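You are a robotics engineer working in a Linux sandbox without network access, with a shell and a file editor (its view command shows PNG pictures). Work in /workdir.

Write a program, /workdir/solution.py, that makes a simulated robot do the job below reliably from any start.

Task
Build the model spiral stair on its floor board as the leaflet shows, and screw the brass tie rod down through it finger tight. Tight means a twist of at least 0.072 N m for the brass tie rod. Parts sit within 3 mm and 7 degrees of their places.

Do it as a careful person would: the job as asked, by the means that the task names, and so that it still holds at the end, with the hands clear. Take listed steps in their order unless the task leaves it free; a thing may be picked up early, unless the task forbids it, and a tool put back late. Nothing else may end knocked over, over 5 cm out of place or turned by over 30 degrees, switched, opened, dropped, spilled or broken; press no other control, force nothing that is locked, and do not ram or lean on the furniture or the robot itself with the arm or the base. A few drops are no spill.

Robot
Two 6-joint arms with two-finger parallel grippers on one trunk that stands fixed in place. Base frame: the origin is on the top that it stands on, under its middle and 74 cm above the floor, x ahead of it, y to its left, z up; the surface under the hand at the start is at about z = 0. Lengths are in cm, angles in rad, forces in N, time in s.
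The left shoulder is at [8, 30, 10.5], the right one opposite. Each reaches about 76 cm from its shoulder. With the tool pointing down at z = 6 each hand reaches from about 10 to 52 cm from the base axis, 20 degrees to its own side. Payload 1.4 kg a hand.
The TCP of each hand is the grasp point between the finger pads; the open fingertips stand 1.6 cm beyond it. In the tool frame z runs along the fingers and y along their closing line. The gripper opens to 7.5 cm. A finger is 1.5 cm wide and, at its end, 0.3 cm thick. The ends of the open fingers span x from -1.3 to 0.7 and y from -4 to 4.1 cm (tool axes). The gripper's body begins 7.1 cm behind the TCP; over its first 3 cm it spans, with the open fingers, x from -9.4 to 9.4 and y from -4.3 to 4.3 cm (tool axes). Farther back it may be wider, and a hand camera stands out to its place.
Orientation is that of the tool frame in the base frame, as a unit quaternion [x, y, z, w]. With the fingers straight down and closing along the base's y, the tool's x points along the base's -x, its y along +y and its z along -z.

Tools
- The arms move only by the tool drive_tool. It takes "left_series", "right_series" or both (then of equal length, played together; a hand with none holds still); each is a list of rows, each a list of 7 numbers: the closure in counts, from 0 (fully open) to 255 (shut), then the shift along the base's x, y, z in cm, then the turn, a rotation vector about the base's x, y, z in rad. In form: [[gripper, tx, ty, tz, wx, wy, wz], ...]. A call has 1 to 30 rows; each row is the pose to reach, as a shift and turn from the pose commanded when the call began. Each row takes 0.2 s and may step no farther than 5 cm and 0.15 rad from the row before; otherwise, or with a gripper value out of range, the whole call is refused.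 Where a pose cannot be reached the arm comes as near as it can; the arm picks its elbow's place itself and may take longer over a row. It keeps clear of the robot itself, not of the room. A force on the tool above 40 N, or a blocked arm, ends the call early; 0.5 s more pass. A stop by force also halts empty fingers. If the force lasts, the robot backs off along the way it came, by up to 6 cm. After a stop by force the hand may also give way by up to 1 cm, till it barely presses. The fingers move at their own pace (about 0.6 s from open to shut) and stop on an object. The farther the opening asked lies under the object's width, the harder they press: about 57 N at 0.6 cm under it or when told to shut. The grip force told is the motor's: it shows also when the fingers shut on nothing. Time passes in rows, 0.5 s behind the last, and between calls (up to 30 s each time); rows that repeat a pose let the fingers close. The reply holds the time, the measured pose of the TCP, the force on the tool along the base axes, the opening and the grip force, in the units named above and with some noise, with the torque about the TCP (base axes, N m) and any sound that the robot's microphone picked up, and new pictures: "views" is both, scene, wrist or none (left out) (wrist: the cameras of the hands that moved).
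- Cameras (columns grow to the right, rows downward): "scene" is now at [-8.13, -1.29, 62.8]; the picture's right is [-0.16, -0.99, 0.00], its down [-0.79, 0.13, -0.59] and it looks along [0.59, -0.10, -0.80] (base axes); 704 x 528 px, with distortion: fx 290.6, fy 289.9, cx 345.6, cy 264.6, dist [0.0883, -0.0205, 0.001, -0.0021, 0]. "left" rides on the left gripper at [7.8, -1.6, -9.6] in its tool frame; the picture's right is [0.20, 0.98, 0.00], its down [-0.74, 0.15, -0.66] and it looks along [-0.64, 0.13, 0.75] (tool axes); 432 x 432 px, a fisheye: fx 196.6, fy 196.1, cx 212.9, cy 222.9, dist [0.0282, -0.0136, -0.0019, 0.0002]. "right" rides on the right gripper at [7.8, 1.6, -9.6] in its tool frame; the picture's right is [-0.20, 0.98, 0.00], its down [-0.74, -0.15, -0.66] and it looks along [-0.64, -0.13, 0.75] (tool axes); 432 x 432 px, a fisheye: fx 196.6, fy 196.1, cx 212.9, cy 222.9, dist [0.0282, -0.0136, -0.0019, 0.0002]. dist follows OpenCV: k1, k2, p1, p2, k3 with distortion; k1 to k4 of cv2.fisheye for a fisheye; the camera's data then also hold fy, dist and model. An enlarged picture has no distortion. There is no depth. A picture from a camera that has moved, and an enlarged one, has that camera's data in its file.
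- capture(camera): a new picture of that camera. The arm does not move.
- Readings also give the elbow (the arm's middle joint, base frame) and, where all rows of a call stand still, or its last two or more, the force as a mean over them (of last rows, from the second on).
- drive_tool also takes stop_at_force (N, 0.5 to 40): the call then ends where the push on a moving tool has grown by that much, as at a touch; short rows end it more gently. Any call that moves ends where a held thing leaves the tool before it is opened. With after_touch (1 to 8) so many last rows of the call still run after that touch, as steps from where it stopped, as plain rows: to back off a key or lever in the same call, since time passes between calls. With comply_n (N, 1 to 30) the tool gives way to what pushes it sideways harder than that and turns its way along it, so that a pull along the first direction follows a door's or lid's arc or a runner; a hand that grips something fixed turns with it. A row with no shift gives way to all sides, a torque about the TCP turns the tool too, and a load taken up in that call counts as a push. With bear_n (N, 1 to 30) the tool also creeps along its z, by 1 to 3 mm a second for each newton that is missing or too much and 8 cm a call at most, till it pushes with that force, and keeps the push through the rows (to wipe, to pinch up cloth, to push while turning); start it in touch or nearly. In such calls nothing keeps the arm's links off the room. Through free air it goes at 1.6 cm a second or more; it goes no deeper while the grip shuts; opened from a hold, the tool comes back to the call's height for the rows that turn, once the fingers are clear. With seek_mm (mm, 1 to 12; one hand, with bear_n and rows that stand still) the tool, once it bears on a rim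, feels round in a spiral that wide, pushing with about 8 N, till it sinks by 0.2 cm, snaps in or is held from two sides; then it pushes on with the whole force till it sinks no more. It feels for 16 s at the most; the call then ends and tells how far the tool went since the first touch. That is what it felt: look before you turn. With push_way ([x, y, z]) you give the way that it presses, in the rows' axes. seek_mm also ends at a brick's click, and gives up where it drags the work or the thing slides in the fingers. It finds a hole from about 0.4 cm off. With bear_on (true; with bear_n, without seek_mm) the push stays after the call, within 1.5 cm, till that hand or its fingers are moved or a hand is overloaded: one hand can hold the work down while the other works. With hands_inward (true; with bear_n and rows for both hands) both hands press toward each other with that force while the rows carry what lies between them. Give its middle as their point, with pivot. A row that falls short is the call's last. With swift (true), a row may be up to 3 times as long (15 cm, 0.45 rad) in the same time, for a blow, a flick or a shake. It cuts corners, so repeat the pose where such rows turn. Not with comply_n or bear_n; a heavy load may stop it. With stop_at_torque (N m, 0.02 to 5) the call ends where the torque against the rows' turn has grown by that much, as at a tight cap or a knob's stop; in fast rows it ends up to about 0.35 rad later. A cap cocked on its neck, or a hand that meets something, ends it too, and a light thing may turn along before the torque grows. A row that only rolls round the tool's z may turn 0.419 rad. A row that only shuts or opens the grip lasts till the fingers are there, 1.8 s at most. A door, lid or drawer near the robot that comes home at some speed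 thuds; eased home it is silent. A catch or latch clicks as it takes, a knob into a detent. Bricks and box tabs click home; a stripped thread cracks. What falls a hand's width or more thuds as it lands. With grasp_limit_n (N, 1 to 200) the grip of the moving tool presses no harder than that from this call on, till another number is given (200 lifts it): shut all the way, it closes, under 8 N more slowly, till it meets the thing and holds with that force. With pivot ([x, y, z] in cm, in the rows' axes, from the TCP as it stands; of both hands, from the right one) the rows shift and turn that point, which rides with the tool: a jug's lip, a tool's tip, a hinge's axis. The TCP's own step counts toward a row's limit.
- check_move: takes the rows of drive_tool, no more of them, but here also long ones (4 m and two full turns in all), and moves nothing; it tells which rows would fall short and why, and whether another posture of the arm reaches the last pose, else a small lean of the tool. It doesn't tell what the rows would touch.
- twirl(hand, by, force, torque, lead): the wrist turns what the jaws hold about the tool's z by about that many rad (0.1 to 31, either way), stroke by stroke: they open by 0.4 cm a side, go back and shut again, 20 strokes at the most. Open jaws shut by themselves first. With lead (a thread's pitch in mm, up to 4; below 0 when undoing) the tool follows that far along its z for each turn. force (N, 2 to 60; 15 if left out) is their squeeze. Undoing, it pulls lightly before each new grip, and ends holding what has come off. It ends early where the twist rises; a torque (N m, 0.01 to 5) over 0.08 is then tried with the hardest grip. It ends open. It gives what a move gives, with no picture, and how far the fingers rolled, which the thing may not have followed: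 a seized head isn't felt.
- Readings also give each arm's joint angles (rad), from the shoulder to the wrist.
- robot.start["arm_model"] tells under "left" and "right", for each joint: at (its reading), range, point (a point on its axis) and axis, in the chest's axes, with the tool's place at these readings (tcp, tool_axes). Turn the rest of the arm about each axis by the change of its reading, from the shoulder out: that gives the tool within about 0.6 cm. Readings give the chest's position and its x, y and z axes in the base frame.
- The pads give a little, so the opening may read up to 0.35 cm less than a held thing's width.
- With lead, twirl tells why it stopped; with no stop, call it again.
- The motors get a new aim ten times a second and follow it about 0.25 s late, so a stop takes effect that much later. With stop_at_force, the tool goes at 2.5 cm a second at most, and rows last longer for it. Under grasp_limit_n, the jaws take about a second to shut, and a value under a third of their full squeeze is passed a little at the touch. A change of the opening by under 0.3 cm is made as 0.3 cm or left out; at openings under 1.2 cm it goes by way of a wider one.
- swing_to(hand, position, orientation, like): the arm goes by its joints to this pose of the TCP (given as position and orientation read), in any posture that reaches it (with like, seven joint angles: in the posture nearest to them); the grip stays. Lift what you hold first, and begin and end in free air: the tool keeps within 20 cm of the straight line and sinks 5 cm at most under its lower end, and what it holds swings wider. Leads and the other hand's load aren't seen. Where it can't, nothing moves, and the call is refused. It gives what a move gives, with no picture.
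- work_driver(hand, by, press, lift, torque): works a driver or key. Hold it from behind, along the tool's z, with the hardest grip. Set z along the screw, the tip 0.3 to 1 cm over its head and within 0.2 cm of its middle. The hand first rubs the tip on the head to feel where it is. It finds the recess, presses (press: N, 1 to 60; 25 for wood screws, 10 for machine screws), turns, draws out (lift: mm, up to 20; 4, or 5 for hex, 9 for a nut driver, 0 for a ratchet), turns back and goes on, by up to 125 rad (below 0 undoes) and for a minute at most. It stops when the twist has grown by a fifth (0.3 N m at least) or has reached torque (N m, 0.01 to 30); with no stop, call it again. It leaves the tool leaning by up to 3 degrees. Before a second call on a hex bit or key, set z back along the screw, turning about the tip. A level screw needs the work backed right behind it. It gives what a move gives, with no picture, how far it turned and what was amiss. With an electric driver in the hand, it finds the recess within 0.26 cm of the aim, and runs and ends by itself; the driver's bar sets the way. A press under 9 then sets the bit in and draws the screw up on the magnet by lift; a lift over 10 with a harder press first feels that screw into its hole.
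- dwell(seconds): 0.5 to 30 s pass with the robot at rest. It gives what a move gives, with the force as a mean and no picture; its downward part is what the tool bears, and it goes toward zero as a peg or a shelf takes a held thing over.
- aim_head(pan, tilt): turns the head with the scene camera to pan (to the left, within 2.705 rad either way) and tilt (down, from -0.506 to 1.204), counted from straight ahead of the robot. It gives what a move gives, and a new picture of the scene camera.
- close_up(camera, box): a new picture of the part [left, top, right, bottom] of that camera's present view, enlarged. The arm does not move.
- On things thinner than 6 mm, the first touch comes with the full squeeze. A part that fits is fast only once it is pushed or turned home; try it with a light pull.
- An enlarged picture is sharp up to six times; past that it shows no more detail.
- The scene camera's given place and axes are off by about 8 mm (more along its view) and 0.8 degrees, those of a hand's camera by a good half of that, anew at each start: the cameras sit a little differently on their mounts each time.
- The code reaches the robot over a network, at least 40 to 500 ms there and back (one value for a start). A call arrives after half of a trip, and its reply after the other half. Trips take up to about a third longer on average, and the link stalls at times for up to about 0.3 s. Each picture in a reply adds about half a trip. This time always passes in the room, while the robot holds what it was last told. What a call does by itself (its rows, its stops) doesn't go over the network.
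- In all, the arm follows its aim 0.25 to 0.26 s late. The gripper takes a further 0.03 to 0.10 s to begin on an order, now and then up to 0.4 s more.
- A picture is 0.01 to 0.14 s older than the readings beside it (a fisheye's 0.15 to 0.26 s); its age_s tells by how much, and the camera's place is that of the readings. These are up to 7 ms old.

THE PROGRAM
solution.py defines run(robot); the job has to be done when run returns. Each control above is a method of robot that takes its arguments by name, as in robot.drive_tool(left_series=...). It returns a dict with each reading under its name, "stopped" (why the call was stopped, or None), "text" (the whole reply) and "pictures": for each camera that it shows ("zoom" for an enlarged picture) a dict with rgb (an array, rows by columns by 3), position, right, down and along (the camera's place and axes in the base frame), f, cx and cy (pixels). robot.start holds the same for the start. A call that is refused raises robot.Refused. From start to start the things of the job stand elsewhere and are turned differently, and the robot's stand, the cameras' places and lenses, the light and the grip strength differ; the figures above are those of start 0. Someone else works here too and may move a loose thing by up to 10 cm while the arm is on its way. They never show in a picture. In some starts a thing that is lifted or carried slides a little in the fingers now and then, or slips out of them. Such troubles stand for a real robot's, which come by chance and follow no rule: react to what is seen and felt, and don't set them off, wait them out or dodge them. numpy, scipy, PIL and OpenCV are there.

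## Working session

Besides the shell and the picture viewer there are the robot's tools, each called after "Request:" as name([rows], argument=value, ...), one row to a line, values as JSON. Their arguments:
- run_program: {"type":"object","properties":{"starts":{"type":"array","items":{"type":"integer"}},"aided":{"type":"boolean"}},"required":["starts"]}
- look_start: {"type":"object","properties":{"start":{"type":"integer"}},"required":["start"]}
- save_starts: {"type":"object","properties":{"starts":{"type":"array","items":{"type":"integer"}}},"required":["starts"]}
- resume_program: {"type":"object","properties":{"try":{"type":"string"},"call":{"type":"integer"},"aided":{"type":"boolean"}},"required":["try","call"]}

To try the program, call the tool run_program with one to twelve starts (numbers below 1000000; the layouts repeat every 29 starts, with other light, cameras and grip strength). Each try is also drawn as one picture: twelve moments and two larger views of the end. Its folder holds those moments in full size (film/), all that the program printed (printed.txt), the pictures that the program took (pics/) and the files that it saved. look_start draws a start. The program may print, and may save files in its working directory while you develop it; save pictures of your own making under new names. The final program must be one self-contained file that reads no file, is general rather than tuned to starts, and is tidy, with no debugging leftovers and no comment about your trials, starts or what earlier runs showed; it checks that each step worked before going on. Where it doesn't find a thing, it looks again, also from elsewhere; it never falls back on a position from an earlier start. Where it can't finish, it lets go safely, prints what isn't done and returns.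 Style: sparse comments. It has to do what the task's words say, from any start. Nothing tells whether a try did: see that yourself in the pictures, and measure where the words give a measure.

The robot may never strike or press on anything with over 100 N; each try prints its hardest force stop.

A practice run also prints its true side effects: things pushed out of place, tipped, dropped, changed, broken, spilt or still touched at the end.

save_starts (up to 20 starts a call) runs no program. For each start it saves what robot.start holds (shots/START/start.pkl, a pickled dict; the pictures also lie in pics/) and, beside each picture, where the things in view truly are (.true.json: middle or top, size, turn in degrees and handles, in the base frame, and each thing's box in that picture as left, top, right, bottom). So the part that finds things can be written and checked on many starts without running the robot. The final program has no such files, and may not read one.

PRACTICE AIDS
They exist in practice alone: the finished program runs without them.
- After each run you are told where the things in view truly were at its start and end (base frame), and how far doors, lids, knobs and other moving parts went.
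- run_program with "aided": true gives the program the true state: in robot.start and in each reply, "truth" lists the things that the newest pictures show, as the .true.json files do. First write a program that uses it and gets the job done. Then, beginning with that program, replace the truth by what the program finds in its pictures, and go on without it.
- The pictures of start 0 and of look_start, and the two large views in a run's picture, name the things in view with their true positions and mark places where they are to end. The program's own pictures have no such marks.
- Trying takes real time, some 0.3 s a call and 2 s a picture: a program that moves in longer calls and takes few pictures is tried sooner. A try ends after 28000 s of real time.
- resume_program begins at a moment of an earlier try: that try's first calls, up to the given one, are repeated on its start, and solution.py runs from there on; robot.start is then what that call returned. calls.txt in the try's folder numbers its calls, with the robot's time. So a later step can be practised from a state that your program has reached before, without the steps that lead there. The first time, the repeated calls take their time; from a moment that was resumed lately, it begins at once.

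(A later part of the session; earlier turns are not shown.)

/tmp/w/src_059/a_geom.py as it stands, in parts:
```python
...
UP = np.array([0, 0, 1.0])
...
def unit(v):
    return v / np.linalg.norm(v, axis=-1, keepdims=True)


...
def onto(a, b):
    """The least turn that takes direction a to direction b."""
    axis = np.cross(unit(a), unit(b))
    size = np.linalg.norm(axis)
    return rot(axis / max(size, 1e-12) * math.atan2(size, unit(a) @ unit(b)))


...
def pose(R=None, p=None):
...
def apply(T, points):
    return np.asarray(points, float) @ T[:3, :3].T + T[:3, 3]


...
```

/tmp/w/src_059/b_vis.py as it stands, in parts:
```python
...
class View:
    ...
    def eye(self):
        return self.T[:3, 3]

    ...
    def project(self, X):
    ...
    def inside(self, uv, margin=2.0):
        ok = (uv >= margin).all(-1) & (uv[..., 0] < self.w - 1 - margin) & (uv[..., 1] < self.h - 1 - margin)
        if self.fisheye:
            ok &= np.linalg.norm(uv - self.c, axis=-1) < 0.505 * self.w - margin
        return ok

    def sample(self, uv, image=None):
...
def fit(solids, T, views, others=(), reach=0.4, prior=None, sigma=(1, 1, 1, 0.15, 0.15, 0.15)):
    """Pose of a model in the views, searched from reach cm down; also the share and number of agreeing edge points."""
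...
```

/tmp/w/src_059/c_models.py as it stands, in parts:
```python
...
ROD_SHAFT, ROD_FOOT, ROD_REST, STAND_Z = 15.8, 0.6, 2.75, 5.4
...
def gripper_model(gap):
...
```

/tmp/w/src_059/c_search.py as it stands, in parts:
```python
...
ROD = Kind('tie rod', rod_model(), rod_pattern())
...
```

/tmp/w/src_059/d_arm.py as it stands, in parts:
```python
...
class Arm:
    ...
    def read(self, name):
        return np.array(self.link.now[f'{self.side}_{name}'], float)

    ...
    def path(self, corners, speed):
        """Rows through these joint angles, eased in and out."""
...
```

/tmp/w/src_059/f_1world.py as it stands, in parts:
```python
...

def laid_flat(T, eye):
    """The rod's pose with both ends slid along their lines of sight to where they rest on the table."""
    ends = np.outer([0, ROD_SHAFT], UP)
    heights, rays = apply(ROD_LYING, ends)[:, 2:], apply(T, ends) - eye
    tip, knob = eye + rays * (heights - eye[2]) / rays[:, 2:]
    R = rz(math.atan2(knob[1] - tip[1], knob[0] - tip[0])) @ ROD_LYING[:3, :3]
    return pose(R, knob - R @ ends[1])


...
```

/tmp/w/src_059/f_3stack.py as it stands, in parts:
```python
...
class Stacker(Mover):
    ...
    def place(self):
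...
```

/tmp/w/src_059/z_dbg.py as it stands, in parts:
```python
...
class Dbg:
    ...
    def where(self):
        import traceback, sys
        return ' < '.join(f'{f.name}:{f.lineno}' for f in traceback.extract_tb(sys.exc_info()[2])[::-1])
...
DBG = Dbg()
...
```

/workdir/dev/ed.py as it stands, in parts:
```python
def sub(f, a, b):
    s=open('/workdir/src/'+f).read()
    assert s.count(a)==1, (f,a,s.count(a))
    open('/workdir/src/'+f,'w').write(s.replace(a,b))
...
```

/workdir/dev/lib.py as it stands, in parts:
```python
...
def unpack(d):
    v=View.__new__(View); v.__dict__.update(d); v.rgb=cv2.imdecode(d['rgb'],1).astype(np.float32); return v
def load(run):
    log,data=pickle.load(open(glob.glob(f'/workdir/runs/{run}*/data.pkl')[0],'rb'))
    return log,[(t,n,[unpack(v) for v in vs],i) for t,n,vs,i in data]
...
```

```bash
cd /workdir; cat > dev/an61.py <<'E'
import pickle,glob,re
for d in sorted(glob.glob('/workdir/runs/059_*'))+sorted(glob.glob('/workdir/runs/051_*')):
    try: log,_=pickle.load(open(d+'/data.pkl','rb'))
    except Exception as e: continue
    ms=[l.strip() for l in open(d+'/log.txt') if '] mount ' in l]
    print(d[-12:])
    for side in ('left','right'):
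        gs=[(k+1,r.get(side+'_finger_gap')) for k,(n,a,r) in enumerate(log[:16]) if side+'_finger_gap' in r]
        print('   ',side,[g for g in gs][:7] if side=='left' else gs[2:9],'|',' '.join(m.split(side)[1] for m in ms if side in m))
E
python3 dev/an61.py | cut -c1-260
```

```text
059_start160
    left [(2, 5.51), (3, 3.49), (6, 3.2), (8, 3.2), (9, 3.2), (12, 3.2), (13, 3.2)] |  [ 0.12 -0.37 -0.56  0.06  0.14  0.02] 0.957  [ 0.02  0.08  0.22 -0.05  0.07  0.11] 0.355
    right [(6, 7.49), (8, 5.44), (9, 3.53), (12, 3.24), (13, 3.24)] |  [ 0.36 -0.25 -0.64  0.01  0.17 -0.02] 0.986  [ 0.12  0.06 -0.18 -0.12  0.29  0.21] 0.854
059_start161
    left [(2, 3.3), (3, 3.3), (6, 3.3), (8, 3.3), (9, 3.3), (12, 3.3), (13, 3.3)] |  [ 0.43 -0.17 -0.36  0.06  0.14 -0.04] 0.948  [ 0.04  0.04 -0.04  0.06  0.21 -0.02] 0.779
    right [(6, 7.51), (8, 3.2), (9, 3.2), (12, 3.2), (13, 3.2)] |  [-0.46 -0.   -0.24 -0.14  0.16  0.07] 0.985  [ 0.07  0.05 -0.11 -0.16  0.18  0.13] 0.803
059_start162
    left [(2, 3.18), (3, 3.18), (6, 3.18), (8, 3.18), (9, 3.18), (12, 3.18), (13, 3.18)] |  [-0.77  0.26  0.57  0.    0.13  0.02] 0.984  [ 0.05  0.05 -0.07 -0.05  0.11  0.18] 0.775
    right [(6, 7.51), (8, 5.51), (9, 3.51), (12, 3.22), (13, 3.22)] |  [ 0.13 -0.48 -0.1  -0.08  0.15  0.06] 0.832  [ 0.    0.04  0.05 -0.2   0.24  0.08] 0.926
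059_start163
    left [(2, 5.51), (3, 3.5), (6, 3.2), (8, 3.2), (9, 3.2), (12, 3.2), (13, 3.2)] |  [ 0.14 -0.39 -1.14  0.04  0.14 -0.06] 0.879  [ 0.05  0.09 -0.09 -0.06  0.14  0.18] 0.648
    right [(6, 7.51), (8, 3.23), (9, 3.23), (12, 3.23), (13, 3.23)] |  [ 0.22  0.23  0.25 -0.06  0.16  0.04] 0.99  [ 0.1   0.05 -0.18 -0.1   0.2   0.16] 0.821
059_start164
    left [(2, 3.2), (3, 3.2), (6, 3.2), (8, 3.2), (9, 3.2), (12, 3.2), (13, 3.2)] |  [-0.02 -0.31 -0.04  0.15  0.13 -0.08] 0.945  [ 0.06  0.08 -0.04  0.02  0.2   0.13] 0.728
    right [(6, 7.49), (8, 3.2), (9, 3.2), (12, 3.2), (13, 3.2)] |  [-0.18 -0.42  0.74 -0.14  0.14  0.09] 0.98  [ 0.02  0.04 -0.04 -0.23  0.17  0.18] 0.876
059_start165
    left [(2, 5.5), (3, 3.5), (6, 3.2), (8, 3.2), (9, 3.2), (12, 3.2), (13, 3.2)] |  [-0.14 -0.09  0.23  0.17  0.14 -0.09] 0.964  [ 0.05  0.05 -0.04  0.04  0.2   0.07] 0.806
    right [(6, 7.5), (8, 5.54), (9, 3.54), (12, 3.24), (13, 3.24)] |  [ 0.2  -0.39  0.09  0.02  0.14  0.  ] 0.975  [ 0.1   0.06 -0.14 -0.15  0.22  0.3 ] 0.876
059_start166
    left [(2, 5.51), (3, 3.51), (6, 3.21), (8, 3.21), (9, 3.21), (12, 3.21), (13, 3.21)] |  [-0.41 -0.04  0.64  0.14  0.06 -0.1 ] 0.891  [-0.67  0.14  0.96  0.03  0.1   0.07] 0.712
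    right [(6, 7.51), (8, 3.21), (9, 3.21), (12, 3.21), (13, 3.21)] |  [ 0.14 -0.23  0.31  0.05  0.14 -0.02] 0.974  [ 0.06  0.04 -0.16 -0.01  0.16  0.15] 0.842
059_start167
    left [(2, 3.19), (3, 3.19), (6, 3.19), (8, 3.19), (9, 3.19), (12, 3.19), (13, 3.19)] |  [-0.06  0.44 -0.51 -0.05  0.14  0.07] 0.976  [ 0.07  0.07 -0.05 -0.29  0.25  0.25] 0.752
    right [(6, 7.5), (8, 3.21), (9, 3.21), (12, 3.21), (13, 3.21)] |  [ 0.14 -0.08 -0.27 -0.15  0.16  0.09] 0.976  [ 0.14  0.04 -0.24 -0.24  0.23  0.17] 0.866
059_start168
    left [(2, 3.2), (3, 3.2), (6, 3.2), (8, 3.2), (9, 3.2), (12, 3.2), (13, 3.2)] |  [-0.39 -0.26  0.3   0.11  0.12 -0.06] 0.926  [-0.01  0.06 -0.   -0.02  0.14 -0.09] 0.703
    right [(6, 7.49), (8, 5.51), (9, 3.51), (12, 3.2), (13, 3.2)] |  [ 0.6  -0.49  0.3  -0.05  0.14  0.05] 0.974  [-0.02  0.03  0.18 -0.05 -0.02  0.18] 0.446
059_start169
    left [(2, 3.29), (3, 3.29), (6, 3.29), (8, 3.29), (9, 3.29), (12, 3.29), (13, 3.29)] |  [ 0.04  0.32  0.06  0.16  0.14 -0.05] 0.98  [ 0.01  0.06  0.02  0.09  0.17 -0.12] 0.798
    right [(6, 7.5), (8, 3.29), (9, 3.29), (12, 3.29), (13, 3.29)] |  [ 0.1  -0.02 -0.81 -0.13  0.19  0.08] 0.945  [ 0.07  0.05 -0.1  -0.11  0.21  0.22] 0.827
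059_start170
    left [(2, 3.3), (3, 3.3), (6, 3.3), (8, 3.3), (9, 3.3), (12, 3.3), (13, 3.3)] |  [-0.46  0.37 -0.36  0.12  0.11 -0.07] 0.95  [ 0.04  0.06 -0.05  0.14  0.16  0.15] 0.803
    right [(6, 7.5), (8, 5.1), (9, 3.3), (12, 3.3), (13, 3.3)] |  [ 0.39 -0.33 -0.81 -0.18  0.17  0.11] 0.892  [ 0.07  0.03 -0.14 -0.2   0.18  0.03] 0.799
059_start171
    left [(2, 3.19), (3, 3.19), (6, 3.19), (8, 3.19), (9, 3.19), (12, 3.19), (13, 3.19)] |  [ 0.35 -0.3   0.02  0.07  0.14 -0.01] 0.995  [ 0.03  0.03 -0.09  0.04  0.15  0.26] 0.77
    right [(6, 7.5), (8, 5.5), (9, 3.51), (12, 3.19), (13, 3.19)] |  [ 0.29 -0.09 -0.37 -0.17  0.18  0.1 ] 0.986  [-0.11 -0.06  0.19  0.22  0.1  -0.1 ] 0.532
051_start110
    left [(2, 3.19), (3, 3.19), (6, 3.19), (8, 3.19), (9, 3.19), (12, 3.19), (13, 3.19)] |  [ 0.68 -0.42 -0.09  0.09  0.14 -0.03] 0.96  [ 0.08  0.06 -0.22  0.13  0.16  0.12] 0.702
    right [(6, 7.51), (8, 3.19), (9, 3.19), (12, 3.19), (13, 3.19)] |  [-0.08  0.01 -0.06 -0.04  0.12  0.04] 0.965  [ 0.04  0.02 -0.1  -0.28  0.09  0.19] 0.828
051_start111
    left [(2, 3.33), (3, 3.33), (6, 3.33), (8, 3.33), (9, 3.33), (12, 3.33), (13, 3.33)] |  [ 0.73 -0.58 -0.48  0.18  0.13 -0.11] 0.939  [ 0.06  0.06 -0.08  0.05  0.2   0.03] 0.78
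    right [(6, 7.5), (8, 3.33), (9, 3.33), (12, 3.33), (13, 3.33)] |  [-1.01  0.47  0.16 -0.05  0.16  0.01] 0.98  [ 0.14  0.04 -0.21 -0.13  0.21  0.19] 0.849
051_start112
    left [(2, 3.38), (3, 3.38), (6, 3.38), (8, 3.38), (9, 3.38), (12, 3.38), (13, 3.38)] |  [-0.07 -0.09 -0.24  0.19  0.1  -0.05] 0.951  [-0.03  0.09  0.11  0.04  0.19  0.  ] 0.751
    right [(6, 7.5), (8, 3.3), (9, 3.3), (12, 3.3), (13, 3.3)] |  [ 0.62 -0.05 -0.2  -0.09  0.16  0.06] 0.969  [ 0.01  0.03 -0.05 -0.16  0.21  0.13] 0.808
051_start113
    left [(2, 3.33), (3, 3.33), (6, 3.33), (8, 3.33), (9, 3.33), (12, 3.33), (13, 3.33)] |  [ 0.1  -0.14 -0.64 -0.11  0.12  0.13] 0.986  [ 0.05  0.02 -0.11 -0.08  0.17  0.15] 0.804
    right [(6, 7.51), (8, 3.22), (9, 3.22), (12, 3.22), (13, 3.22)] |  [-0.04 -0.35  0.35 -0.14  0.13  0.1 ] 0.958  [ 0.12  0.07 -0.23 -0.17  0.13  0.17] 0.749
051_start114
    left [(2, 5.0), (3, 3.5), (6, 3.18), (8, 3.18), (9, 3.18), (12, 3.18), (13, 3.18)] |  [-0.24  0.42  0.6   0.1   0.14 -0.02] 0.984  [-0.26  0.12  0.49  0.02  0.09 -0.07] 0.647
    right [(6, 7.49), (8, 5.49), (9, 3.29), (12, 3.29), (13, 3.29)] |  [ 0.35  0.64  0.15 -0.09  0.15  0.07] 0.976  [-0.05  0.03  0.11 -0.14  0.25 -0.09] 0.819
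051_start115
    left [(2, 3.21), (3, 3.21), (6, 3.21), (8, 3.21), (9, 3.21), (12, 3.21), (13, 3.21)] |  [-0.57  0.2   0.57  0.06  0.13  0.01] 0.968  [ 0.12  0.05 -0.16  0.11  0.09 -0.22] 0.76
    right [(6, 7.5), (8, 3.21), (9, 3.21), (12, 3.21), (13, 3.21)] |  [ 0.57  0.44  0.12 -0.07  0.18  0.05] 0.98  [ 0.04  0.04 -0.14 -0.19  0.27  0.11] 0.828
051_start128
    left [(2, 3.2), (3, 3.2), (6, 3.2), (8, 3.2), (9, 3.2), (12, 3.2), (13, 3.2)] |  [-0.57  0.04  0.04  0.09  0.12  0.  ] 0.983  [-0.    0.09  0.03 -0.1   0.17  0.04] 0.803
    right [(6, 7.51), (8, 5.61), (9, 3.33), (12, 3.33), (13, 3.33)] |  [ 0.37 -0.21 -0.65 -0.11  0.18  0.07] 0.981  [ 0.    0.03  0.13  0.09 -0.04  0.07] 0.474
051_start129
    left [(2, 3.31), (3, 3.31), (6, 3.31), (8, 3.31), (9, 3.31), (12, 3.31), (13, 3.31)] |  [ 0.38 -0.44  0.38  0.15  0.14 -0.09] 0.984  [ 0.14  0.05 -0.2   0.2   0.15 -0.24] 0.789
    right [(6, 7.49), (8, 5.62), (9, 3.31), (12, 3.31), (13, 3.31)] |  [-0.32  0.53  0.94  0.02  0.14 -0.02] 0.947  [ 0.12  0.03 -0.19 -0.07  0.19  0.26] 0.849
051_start130
    left [(2, 5.1), (3, 3.3), (6, 3.3), (8, 3.3), (9, 3.3), (12, 3.3), (13, 3.3)] |  [ 0.3  -0.14 -0.44  0.17  0.13 -0.06] 0.961  [-0.02  0.09  0.02  0.03  0.22 -0.08] 0.788
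    right [(6, 7.5), (8, 5.12), (9, 3.33), (12, 3.33), (13, 3.33)] |  [ 0.04 -0.7   0.27 -0.11  0.11  0.05] 0.825  [ 0.09  0.06 -0.08 -0.03  0.19 -0.17] 0.909
051_start146
    left [(2, 3.2), (3, 3.2), (6, 3.2), (8, 3.2), (9, 3.2), (12, 3.2), (13, 3.2)] |  [-0.28  0.01 -0.21 -0.05  0.13  0.12] 0.98  [-0.01  0.07  0.06 -0.07  0.16  0.16] 0.771
    right [(6, 7.49), (8, 5.51), (9, 3.49), (12, 3.2), (13, 3.2)] |  [-0.08 -0.08  0.08 -0.11  0.17  0.06] 0.97  [ 0.08  0.03 -0.13 -0.1   0.17  0.25] 0.834
051_start152
    left [(2, 3.28), (3, 3.28), (6, 3.28), (8, 3.28), (9, 3.28), (12, 3.28), (13, 3.28)] |  [ 0.58  0.18 -0.23  0.11  0.14 -0.04] 0.962  [ 0.01  0.07  0.01  0.05  0.23 -0.09] 0.834
    right [(6, 7.52), (8, 5.2), (9, 3.28), (12, 3.28), (13, 3.28)] |  [ 0.46  0.03  0.13 -0.03  0.14  0.03] 0.974  [ 0.02  0.04 -0.08 -0.09  0.24  0.05] 0.8
051_start154
    left [(2, 3.2), (3, 3.2), (6, 3.2), (8, 3.2), (9, 3.2), (12, 3.2), (13, 3.2)] |  [-0.19  0.11  0.33  0.18  0.09 -0.08] 0.974  [-0.01  0.07  0.02  0.02  0.16  0.02] 0.818
    right [(6, 7.5), (8, 5.5), (9, 3.52), (12, 3.2), (13, 3.2)] |  [ 0.18 -0.57  0.43 -0.09  0.14  0.07] 0.976  [ 0.34  0.02 -0.51  0.08  0.07  0.  ] 0.505
```

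```bash
cd /workdir; ls runs | cut -d_ -f1 | uniq -c | awk '$1>=4' | tr '\n' ' '; cat > dev/col_rod.py <<'E'
exec(open('/workdir/dev/lib.py').read())
out=[]
for d in sorted(glob.glob('/workdir/runs/0[3-9]*')):
    if not os.path.exists(d+'/data.pkl'): continue
    try: log,data=pickle.load(open(d+'/data.pkl','rb'))
    except Exception: continue
    for t,n,vs,i in data:
        if t in('sightrod','rodheld','far'): out.append((d.split('/')[-1],t,n,vs,i))
pickle.dump(out,open('/tmp/w/rod.pkl','wb'))
import collections
print(collections.Counter((o[0][:3],o[1]) for o in out))
E
python3 dev/col_rod.py; ls -la /tmp/w/rod.pkl; nproc
```

```text
     12 008       4 020       7 021      12 023      12 029       9 032       4 034       6 036      10 037      12 041      12 044      12 051      12 059 Counter({('041', 'sightrod'): 78, ('059', 'sightrod'): 74, ('051', 'sightrod'): 73, ('044', 'sightrod'): 63, ('037', 'sightrod'): 59, ('041', 'far'): 56, ('059', 'far'): 53, ('051', 'far'): 48, ('037', 'far'): 42, ('044', 'far'): 41, ('036', 'sightrod'): 30, ('051', 'rodheld'): 24, ('041', 'rodheld'): 22, ('044', 'rodheld'): 22, ('059', 'rodheld'): 22, ('036', 'far'): 18, ('037', 'rodheld'): 16, ('034', 'sightrod'): 14, ('036', 'rodheld'): 12, ('034', 'rodheld'): 10, ('034', 'far'): 10, ('043', 'sightrod'): 6, ('040', 'sightrod'): 5, ('043', 'far'): 4, ('040', 'rodheld'): 3, ('040', 'far'): 3, ('043', 'rodheld'): 2})
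-rw-r--r-- 1 agent agent 542200118 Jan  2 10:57 /tmp/w/rod.pkl
2
```

```bash
cd /workdir; cat > dev/an62.py <<'E'
exec(open('/workdir/dev/lib.py').read())
D=pickle.load(open('/tmp/w/rod.pkl','rb'))
def strip(view,T,s0=-2,s1=3.5,half=0.5,k=28):
    side=unit(np.cross(T[:3,2],T[:3,3]-view.eye))
    s=np.arange(s1,s0,-1/k); a=np.arange(-half,half,1/k)
    X=T[:3,3]+s[:,None,None]*T[:3,2]+a[None,:,None]*side
    uv=view.project(X); im=view.sample(uv)*view.inside(uv,0)[...,None]
    return np.clip(im[:,:,::-1]*1.15,0,255).astype(np.uint8)
def sheet(ims,name,cols=60):
    ims=[np.pad(i,((0,4),(0,2),(0,0))) for i in ims]
    while len(ims)%cols: ims.append(np.zeros_like(ims[0]))
    cv2.imwrite(name,np.vstack([np.hstack(ims[i:i+cols]) for i in range(0,len(ims),cols)]))
if __name__=='__main__':
    a=[strip(unpack(vs[-1]),i['L']) for r,t,n,vs,i in D if t=='sightrod']
    b=[strip(unpack(vs[-1]),i['T']) for r,t,n,vs,i in D if t=='far']
    sheet(a,'/tmp/w/m1.png'); sheet(b,'/tmp/w/m2.png')
E
python3 dev/an62.py
```

```text
(no output)
```

View /tmp/w/m1.png

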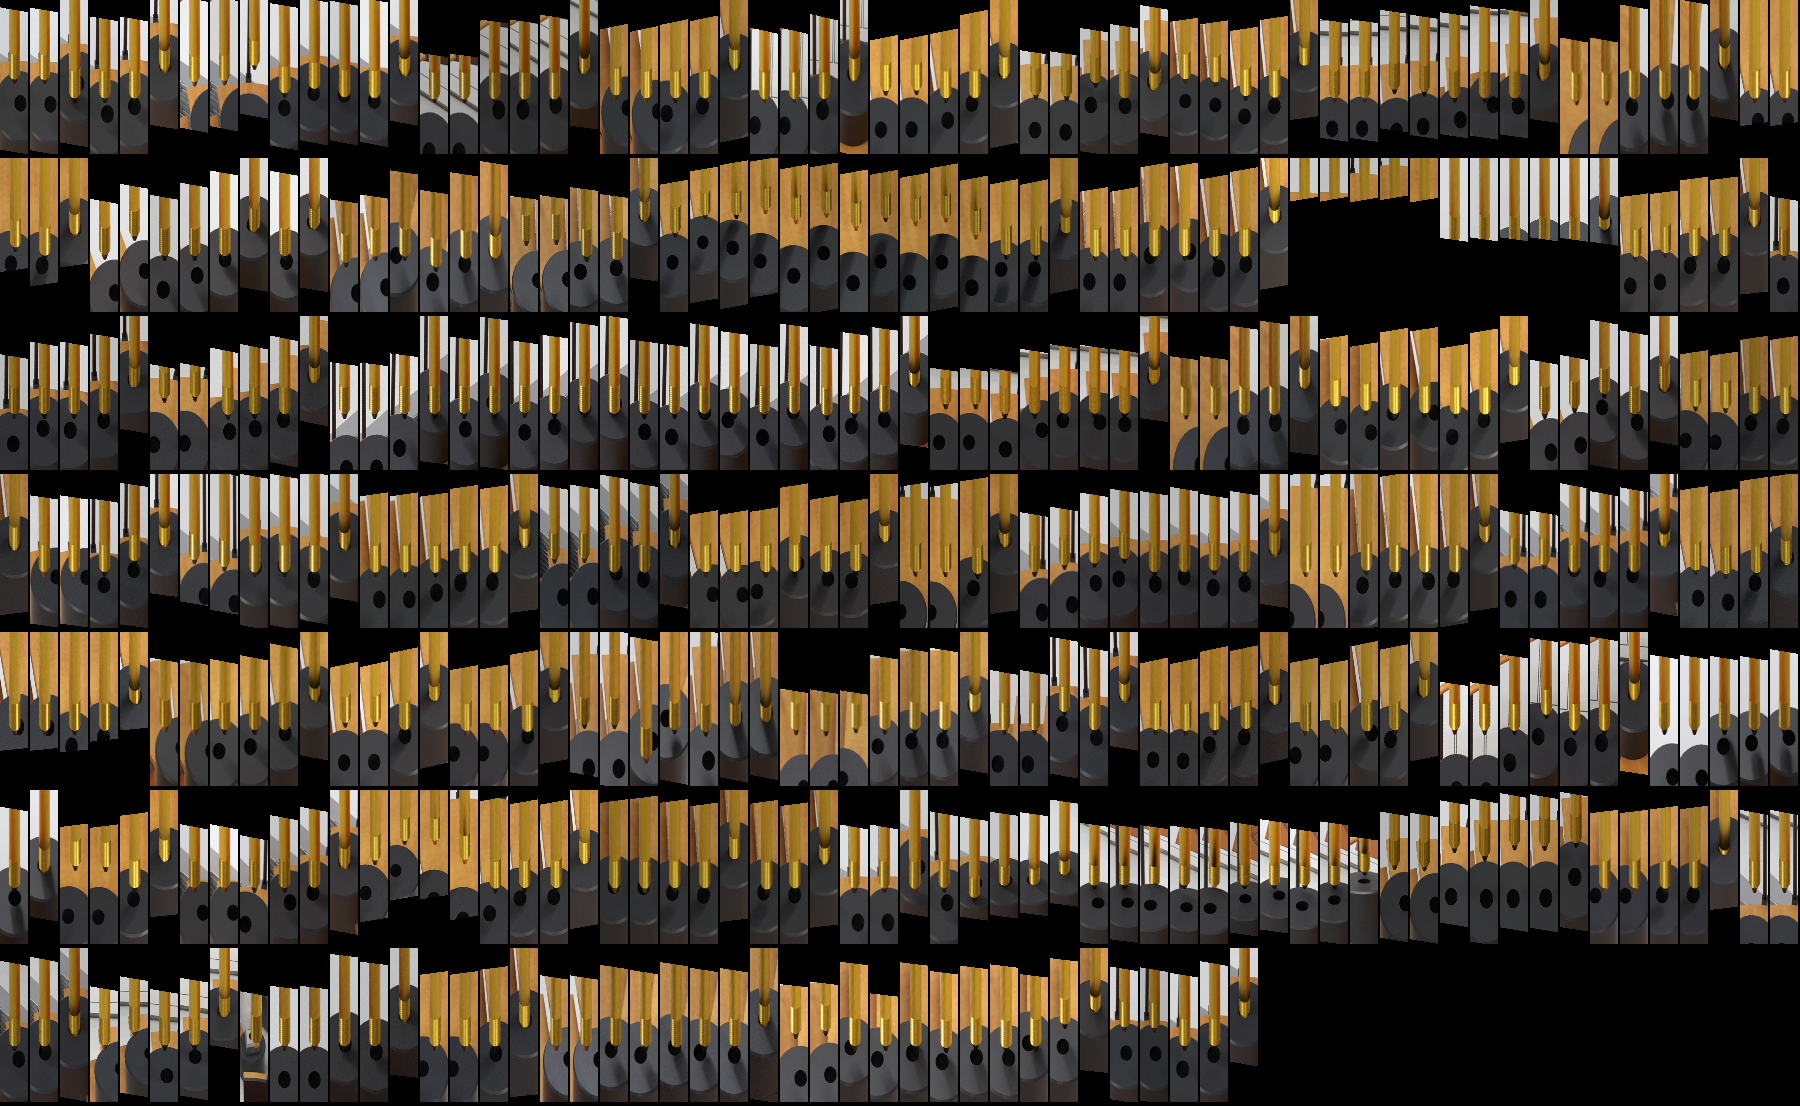

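View /tmp/w/m2.png

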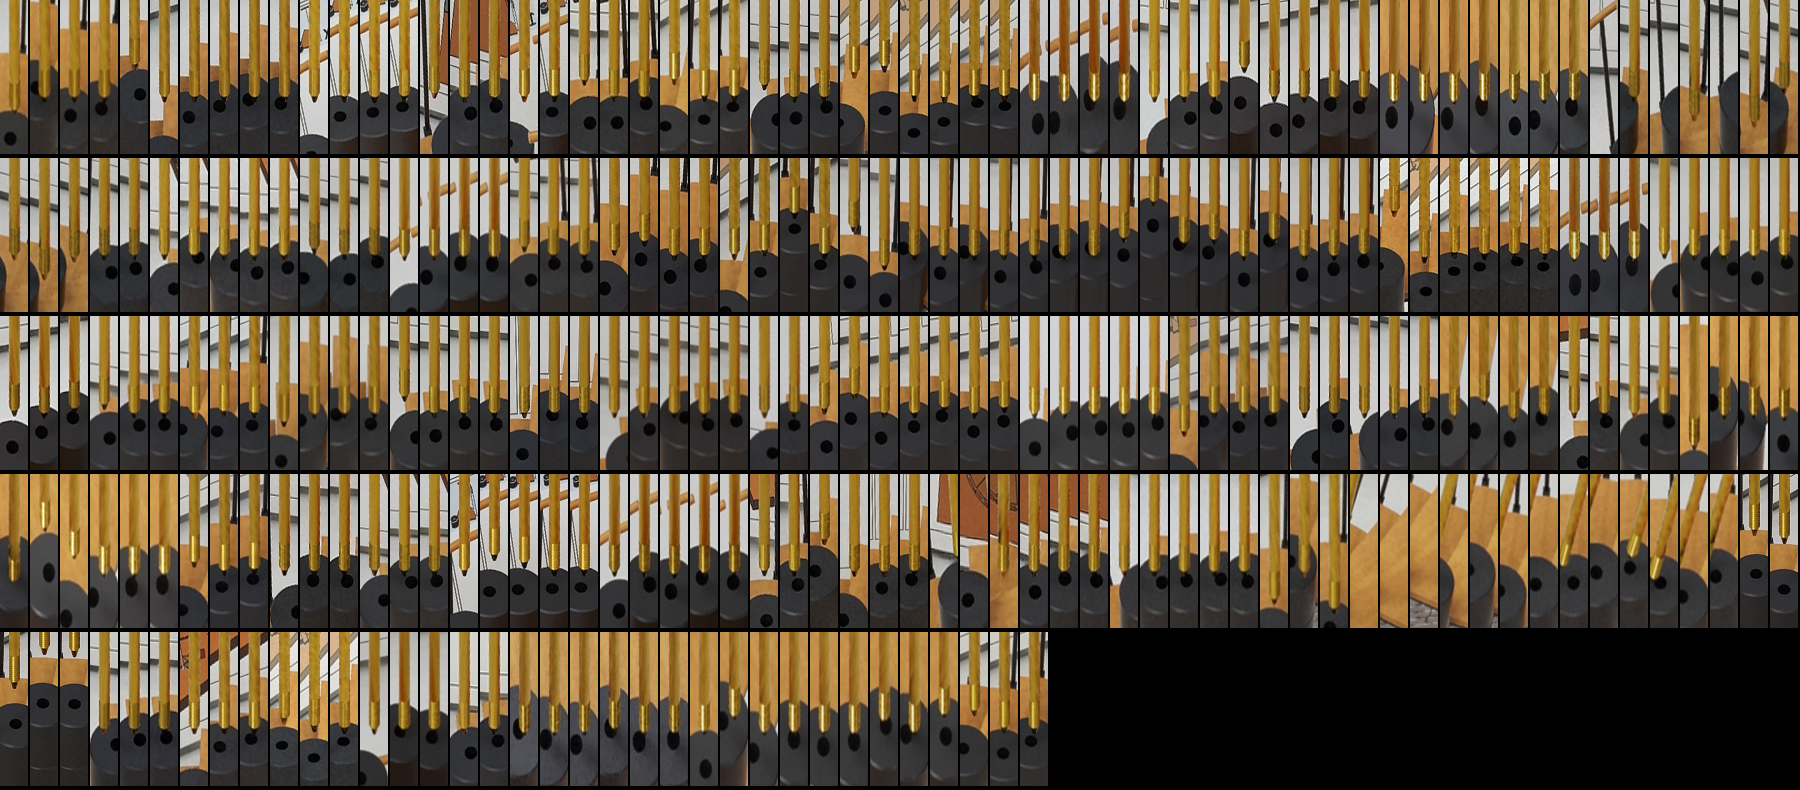

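```bash
cd /workdir; cat > dev/an63.py <<'E'
src=open('/workdir/dev/an62.py').read().split("if __name__")[0]; exec(src)
def rod_end(view, T, reach=2.5):
    """The line of sight to where the brass ends in the rod's dark point, near the tip of a rod at T; None if that isn't seen."""
    cell = 0.03
    along, aside = np.arange(-reach - 1, reach + 1, cell), np.arange(-0.6, 0.6, cell)
    X = T[:3, 3] + along[:, None, None] * T[:3, 2] + aside[:, None] * unit(np.cross(T[:3, 2], T[:3, 3] - view.eye))
    uv = view.project(X)
    r, g, b = np.moveaxis(view.sample(uv), 2, 0)
    seen = view.inside(uv, 0)
    brass = np.clip(((g - b) / (np.abs(r - b) + 5) - 0.55) / 0.1, 0, 1) * np.clip((g - b - 15) / 15, 0, 1) * seen
    def mean(image, low, high, half):
        k = np.zeros((2 * int(1 / cell) + 1, 2 * int(half / cell) + 1))
        k[int((1 + low) / cell):int((1 + high) / cell) + 1] = 1
        return cv2.filter2D(image.astype(float), -1, k / k.sum())
    light = np.where(seen, g, 255)
    a = mean(brass, 0.08, 0.4, 0.12)
    d = 1 - mean(light, -0.17, -0.03, 0.04) / (mean(light, 0.08, 0.3, 0.12) + 1)
    n = 1 - mean(brass, -0.8, -0.3, 0.1)
    score = a * np.clip(d, 0, 1) * n
    i, j = np.unravel_index(score.argmax(), score.shape)
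    rest = score.copy(); rest[max(i-10,0):i+10]=0
    return X[i, j], score[i, j], rest.max(), (a[i,j],d[i,j],n[i,j]), along[i], aside[j]
if __name__=='__main__':
  for tag,key,name in (('sightrod','L','m1'),('far','T','m2')):
    ims=[];S=[]
    for r,t,n,vs,i in D:
        if t!=tag: continue
        v=unpack(vs[-1]); T=i[key]
        X,s,s2,parts,al,asd=rod_end(v,T)
        im=strip(v,pose(T[:3,:3],X),-1.5,2.5)
        im[70,:4]=im[70,-4:]=(0,255,0) if s>0.3 else (255,0,255)
        cv2.putText(im,'%d'%(s*100),(1,12),0,0.4,(0,255,0) if s>0.3 else (255,0,255),1)
        cv2.putText(im,'%d'%(s2*100),(1,108),0,0.4,(255,255,0),1)
        ims.append(im); S.append((s,s2,*parts,al,asd))
    sheet(ims,f'/tmp/w/{name}.png'); S=np.array(S); print(np.percentile(S,[2,10,50,90,98],axis=0))
E
python3 dev/an63.py
```

```text
[[ 0.16  0.09  0.53  0.38  0.93 -0.08 -0.12]
 [ 0.38  0.12  0.63  0.56  1.   -0.02 -0.06]
 [ 0.62  0.17  0.87  0.73  1.    0.04  0.  ]
 [ 0.86  0.23  1.    0.91  1.    1.06  0.06]
 [ 0.92  0.28  1.    0.93  1.    1.69  0.09]]
[[ 0.14  0.08  0.34  0.25  1.   -0.73 -0.44]
 [ 0.47  0.13  0.77  0.58  1.   -0.08 -0.06]
 [ 0.71  0.18  0.91  0.8   1.    0.04 -0.03]
 [ 0.86  0.24  0.98  0.92  1.    0.67  0.  ]
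 [ 0.91  0.29  1.    0.95  1.    2.88  0.03]]
```

View /tmp/w/m1.png

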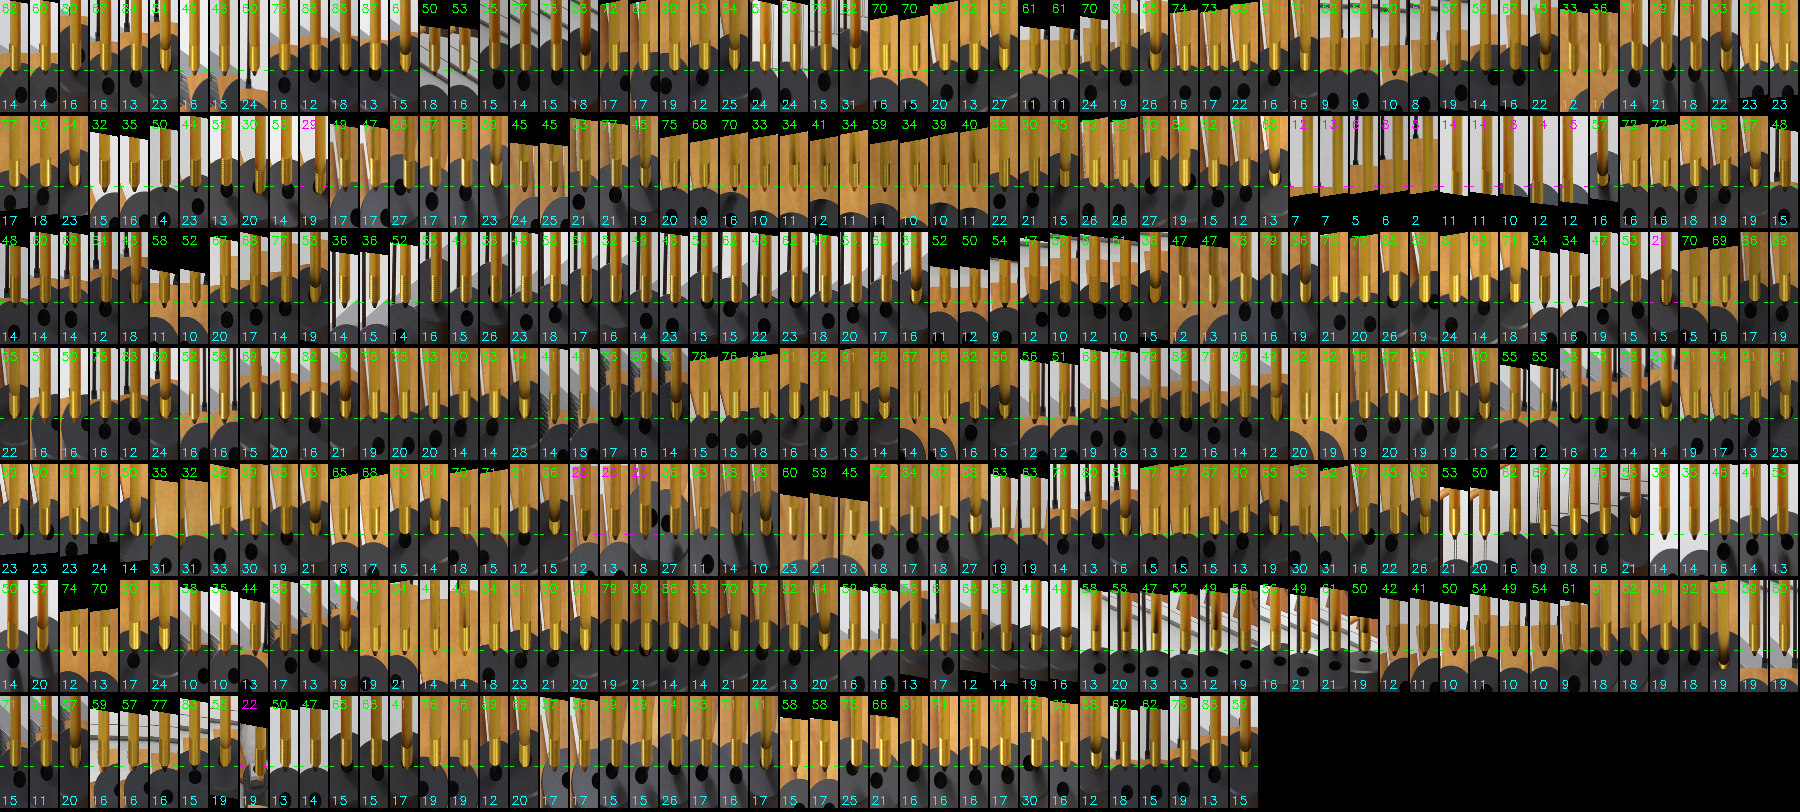

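View /tmp/w/m2.png

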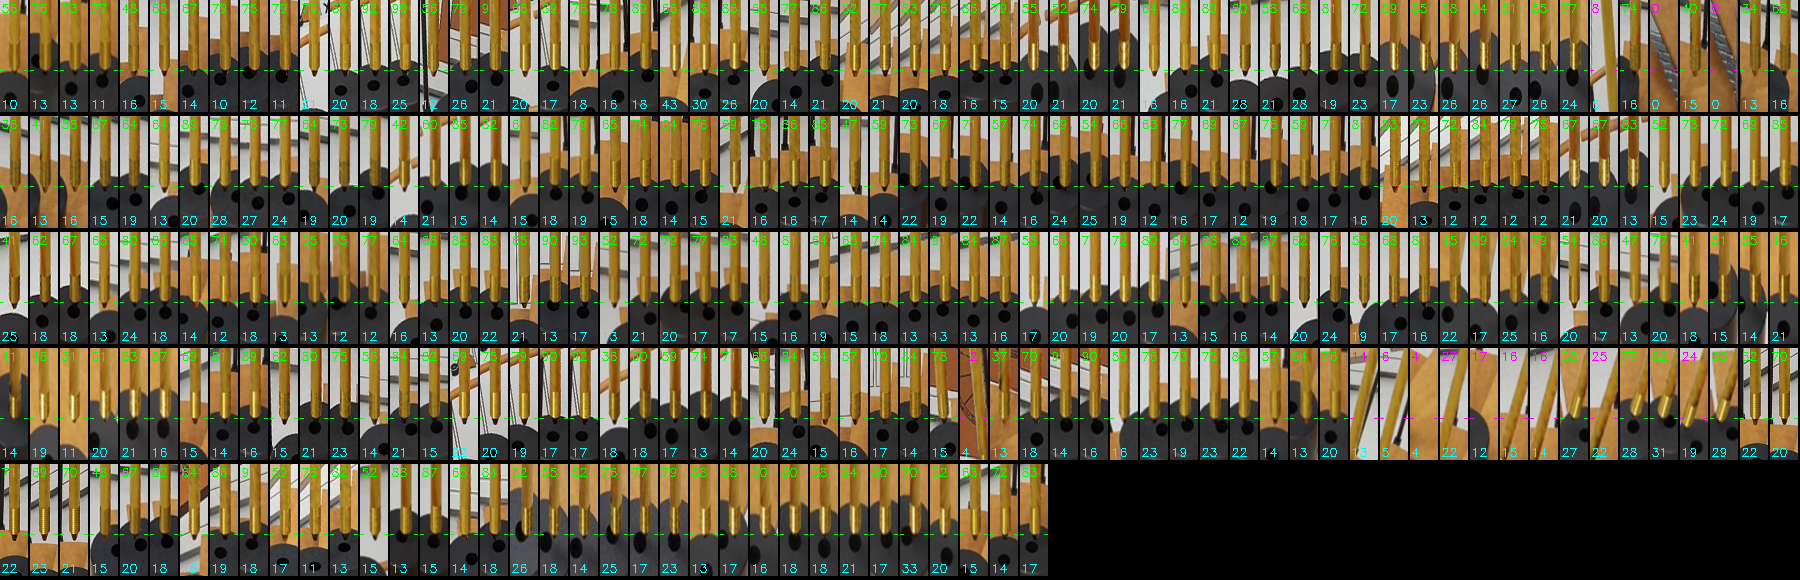

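```bash
cd /workdir; cat > dev/an64.py <<'E'
src=open('/workdir/dev/an63.py').read().split("if __name__")[0]; exec(src)
import collections
H=collections.defaultdict(list)
for r,t,n,vs,i in D:
    if t!='sightrod': continue
    v=unpack(vs[-1]); T=i['L']
    X,s,s2,parts,al,asd=rod_end(v,T)
    if s<0.22: continue
    side=unit(np.cross(T[:3,2],X-v.eye))
    P=X+np.linspace(0.1,0.4,8)[:,None,None]*T[:3,2]+np.linspace(-0.1,0.1,5)[:,None]*side
    c=v.sample(v.project(P)).reshape(-1,3); hb=np.median((c[:,1]-c[:,2])/(c[:,0]-c[:,2]+5)); sb=np.median(1-c[:,2]/c[:,0])
    im=v.rgb.reshape(-1,3)[::7]; w=im[(im[:,0]-im[:,2]>50)]
    hw=(w[:,1]-w[:,2])/(w[:,0]-w[:,2]+5)
    H[r].append((hb,sb,np.median(c[:,1]),np.median(hw),np.percentile(hw,80),np.median(1-w[:,2]/w[:,0])))
A=np.array([np.mean(h,0) for h in H.values()])
print(np.percentile(A,[0,5,25,50,75,95,100],axis=0)); print(np.corrcoef(A[:,0],A[:,3])[0,1], np.percentile(A[:,0]-A[:,3],[0,5,25,50]))
E
python3 dev/an64.py
```

```text
Traceback (most recent call last):
  File "/workdir/dev/an64.py", line 1, in <module>
    src=open('/workdir/dev/an63.py').read().split("if __name__")[0]; exec(src)
                                                                     ~~~~^^^^^
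  File "<string>", line 1
    src=open('/workdir/dev/an62.py').read().split("
                                                  ^
SyntaxError: unterminated string literal (detected at line 1)
```

```bash
cd /workdir; sed -i '1s/.*/__name__="x"; exec(open("\/workdir\/dev\/an62.py").read()); __name__=MAIN if "MAIN" in dir() else "__main__"/' dev/an63.py; sed -i '1s/.*/MAIN="x"; exec(open("\/workdir\/dev\/an63.py").read())/' dev/an64.py; python3 dev/an64.py
```

```text
[[  0.53   0.16  68.89   0.45   0.48   0.53]
 [  0.6    0.73  73.05   0.48   0.51   0.57]
 [  0.64   0.76  89.78   0.5    0.52   0.62]
 [  0.67   0.79 102.49   0.51   0.53   0.63]
 [  0.7    0.81 117.62   0.52   0.54   0.65]
 [  0.76   0.82 148.04   0.53   0.57   0.67]
 [  0.76   0.84 171.37   0.54   0.63   0.68]]
0.0652489805520256 [0.   0.09 0.13 0.16]
```

```bash
cd /workdir; cp -r src /tmp/w/src_059b; cat > /tmp/w/e1.py <<'E'
exec(open('/workdir/dev/ed.py').read())
sub('f_1world.py','''def laid_flat(T, eye):''','''def brass_end(view, T, half=0.6):
    """Where the view shows yellow brass to end in something dark, near the tip of a rod at T; None if nowhere."""
    cell, axis = 0.03, T[:3, 2]
    X = (T[:3, 3] + np.arange(-3.5, 3.5, cell)[:, None, None] * axis
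         + np.arange(-half, half, cell)[:, None] * unit(np.cross(axis, T[:3, 3] - view.eye)))
    uv = view.project(X)
    (r, g, b), seen = np.moveaxis(view.sample(uv), 2, 0), view.inside(uv, 0)
    yellow = (g - b) / (np.abs(r - b) + 5) + (r - b) / (r + 1)
    brass, light = np.clip((yellow - 1.22) / 0.12, 0, 1) * np.clip((g - b - 15) / 15, 0, 1) * seen, np.where(seen, g, 255)

    def mean(image, low, high, width):
        window = np.zeros((2 * int(1 / cell) + 1, 2 * int(width / 2 / cell) + 1))
        window[int((1 + low) / cell):int((1 + high) / cell) + 1] = 1
        return cv2.filter2D(image.astype(float), -1, window / window.sum())

    dark = np.maximum(1 - mean(light, -0.17, -0.03, 0.08) / (mean(light, 0.08, 0.3, 0.24) + 1), 0)
    score = mean(brass, 0.08, 0.4, 0.32) * dark * (1 - mean(brass, -0.8, -0.25, 0.2))
    DBG.score = score.max()  #D
    return X.reshape(-1, 3)[score.argmax()] if score.max() > 0.3 else None


def swung(T, tip):
    """The rod's pose, turned about its knob so that it points at this place."""
    knob = apply(T, ROD_SHAFT * UP)
    R = onto(T[:3, 2], knob - tip) @ T[:3, :3]
    return pose(R, knob - ROD_SHAFT * R[:, 2])


def fit_knob(L, view, others):
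    """The held rod, shifted to where the view shows its knob, and the share of the knob's edges that agree."""
    best = L, 0.0, 0
    for slide in (0, -0.4, 0.4, -0.8, 0.8, -1.2, 1.2):
        T = L @ pose(None, slide * UP)
        found = fit(ROD.solids[1:3], T, [view], others + [(ROD.solids[:1], T)], 0.35, sigma=[0.2] * 3 + [1e-4] * 3)
        best = max(best, found, key=lambda f: f[1] * f[2])
        if best[1] > 0.85:
            break
    return best[:2]


def laid_flat(T, eye):''')
E
python3 /tmp/w/e1.py; grep -n "def onto" -A8 src/a_geom.py; cat > dev/an65.py <<'E'
__name__="x"; exec(open("/workdir/dev/an62.py").read())
import time
rng=np.random.default_rng(0)
rows=[]; t0=time.time()
for r,t,n,vs,i in D:
    if t!='sightrod' or r[:3] not in('051','059','044'): continue
    V=[unpack(v) for v in vs]; L=i['L']; others=[(gripper_model(round(i['gap'],1)),np.eye(4))]
    T0,s0=fit_knob(L,V[1],others)
    sl=rng.uniform(-1.1,1.1)
    T1,s1=fit_knob(L@pose(None,[rng.normal()*.1,rng.normal()*.05,sl]),V[1],others)
    k=lambda T: apply(T,(ROD_SHAFT+.55)*UP)
    d0=k(T0)-k(L); d1=k(T1)-k(T0)
    rows.append((s0,s1,np.linalg.norm(d0),np.linalg.norm(d1)))
    if min(s0,s1)<0.6 or max(rows[-1][2:])>0.25: print(r,n,round(s0,2),round(s1,2),k(L),d0,d1,round(sl,2))
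print(np.percentile(rows,[0,5,25,50,75,95,100],axis=0),time.time()-t0,len(rows))
E
python3 dev/an65.py
```

```text
59:def onto(a, b):
60-    """The least turn that takes direction a to direction b."""
61-    axis = np.cross(unit(a), unit(b))
62-    size = np.linalg.norm(axis)
63-    return rot(axis / max(size, 1e-12) * math.atan2(size, unit(a) @ unit(b)))
64-
65-
66-def ortho(R):
67-    u, _, vt = np.linalg.svd(R)
051_start112 466 0.68 0.67 [-1.22 -0.01  2.39] [-0.07 -0.03 -0.25] [0.1  0.02 0.21] 0.02
051_start129 584 0.56 0.53 [-0.26  0.26  0.91] [-0.04  0.09  0.07] [-0.02  0.    0.03] -0.82
051_start129 588 0.54 0.59 [-0.28  0.26  0.89] [-0.05  0.09  0.08] [-0.11  0.    0.17] -0.68
051_start129 594 0.53 0.52 [-0.23  0.27  0.9 ] [-0.02  0.09  0.03] [-0.06  0.    0.09] -0.03
051_start129 602 0.56 0.47 [-0.24  0.26  0.9 ] [-0.03  0.09  0.05] [ 0.05 -0.   -0.07] 0.43
051_start129 610 0.58 0.55 [-0.28  0.27  0.95] [-0.03  0.08  0.05] [ 0. -0. -0.] 0.38
051_start129 616 0.52 0.58 [-0.26  0.27  0.94] [-0.08  0.1   0.13] [-0.08  0.    0.12] 0.98
051_start129 621 0.5 0.44 [-0.24  0.22  0.88] [-0.03  0.09  0.05] [ 0.03 -0.   -0.05] -1.05
059_start160 567 0.62 0.53 [-3.28  0.56  3.55] [ 1.07 -0.    0.4 ] [-0.3   0.01 -0.11] 0.38
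059_start160 575 0.53 0.57 [-3.04  0.63  4.05] [ 0.66 -0.    0.23] [-0.15  0.01 -0.04] 0.27
059_start160 583 0.61 0.54 [-3.27  0.65  4.25] [ 0.71 -0.02  0.25] [ 0.02 -0.   -0.03] 0.43
059_start160 591 0.53 0.56 [-2.76  0.63  4.26] [-0.    0.01  0.01] [ 0.38 -0.02  0.03] 0.04
059_start160 599 0.62 0.59 [-2.58  0.56  4.05] [ 0.01  0.01 -0.02] [ 0.2  -0.01  0.05] -0.6
059_start160 607 0.51 0.58 [-2.84  0.62  4.34] [-0.01  0.    0.01] [-0.08  0.01  0.09] -0.67
059_start160 615 0.56 0.6 [-2.81  0.58  4.32] [-0.  0. -0.] [-0.08  0.01  0.09] 0.07
059_start160 623 0.56 0.52 [-2.76  0.59  4.22] [ 0.34 -0.    0.12] [-0.34  0.01 -0.12] -0.05
059_start160 631 0.55 0.55 [-2.84  0.6   4.4 ] [ 0.36 -0.01  0.16] [-0.06  0.01  0.08] 0.47
059_start160 639 0.58 0.59 [-2.66  0.6   4.15] [ 0.01  0.01 -0.02] [-0.1   0.01  0.12] -0.29
059_start160 647 0.56 0.58 [-2.82  0.6   4.38] [-0.    0.01  0.  ] [-0.05  0.    0.05] 0.96
059_start160 653 0.55 0.59 [-2.81  0.64  4.34] [-0.01  0.    0.01] [-0.02  0.    0.03] 0.83
059_start160 661 0.58 0.53 [-2.7   0.56  4.23] [-0.01  0.01 -0.03] [-0.01  0.    0.  ] -0.66
059_start160 668 0.52 0.53 [-2.78  0.59  4.28] [ 0.01  0.02 -0.01] [-0.01  0.    0.  ] 0.23
059_start161 464 0.82 0.34 [ 0.45 -0.02  1.35] [-0.61  0.01 -0.25] [ 0.33 -0.09  0.12] -0.95
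059_start161 472 0.85 0.79 [ 0.95 -0.02  1.63] [-1.08  0.01 -0.65] [ 0.   -0.   -0.01] -0.22
059_start161 481 0.69 0.25 [ 1.1  -0.02  1.75] [-1.1  -0.13 -0.95] [1.12 0.14 0.9 ] -0.31
059_start161 486 0.77 0.29 [1.03 0.02 1.92] [-1.13 -0.04 -0.93] [2.31 0.11 1.92] -0.32
059_start161 492 0.45 0.69 [0.92 0.06 2.33] [-0.51 -0.23 -0.41] [-0.73  0.01 -0.6 ] 0.13
[[0.45 0.25 0.   0.  ]
 [0.56 0.53 0.   0.  ]
 [0.76 0.75 0.   0.  ]
 [0.81 0.79 0.01 0.01]
 [0.84 0.82 0.01 0.01]
 [0.87 0.87 0.22 0.16]
 [0.97 0.96 1.46 3.  ]] 43.73093557357788 210
```

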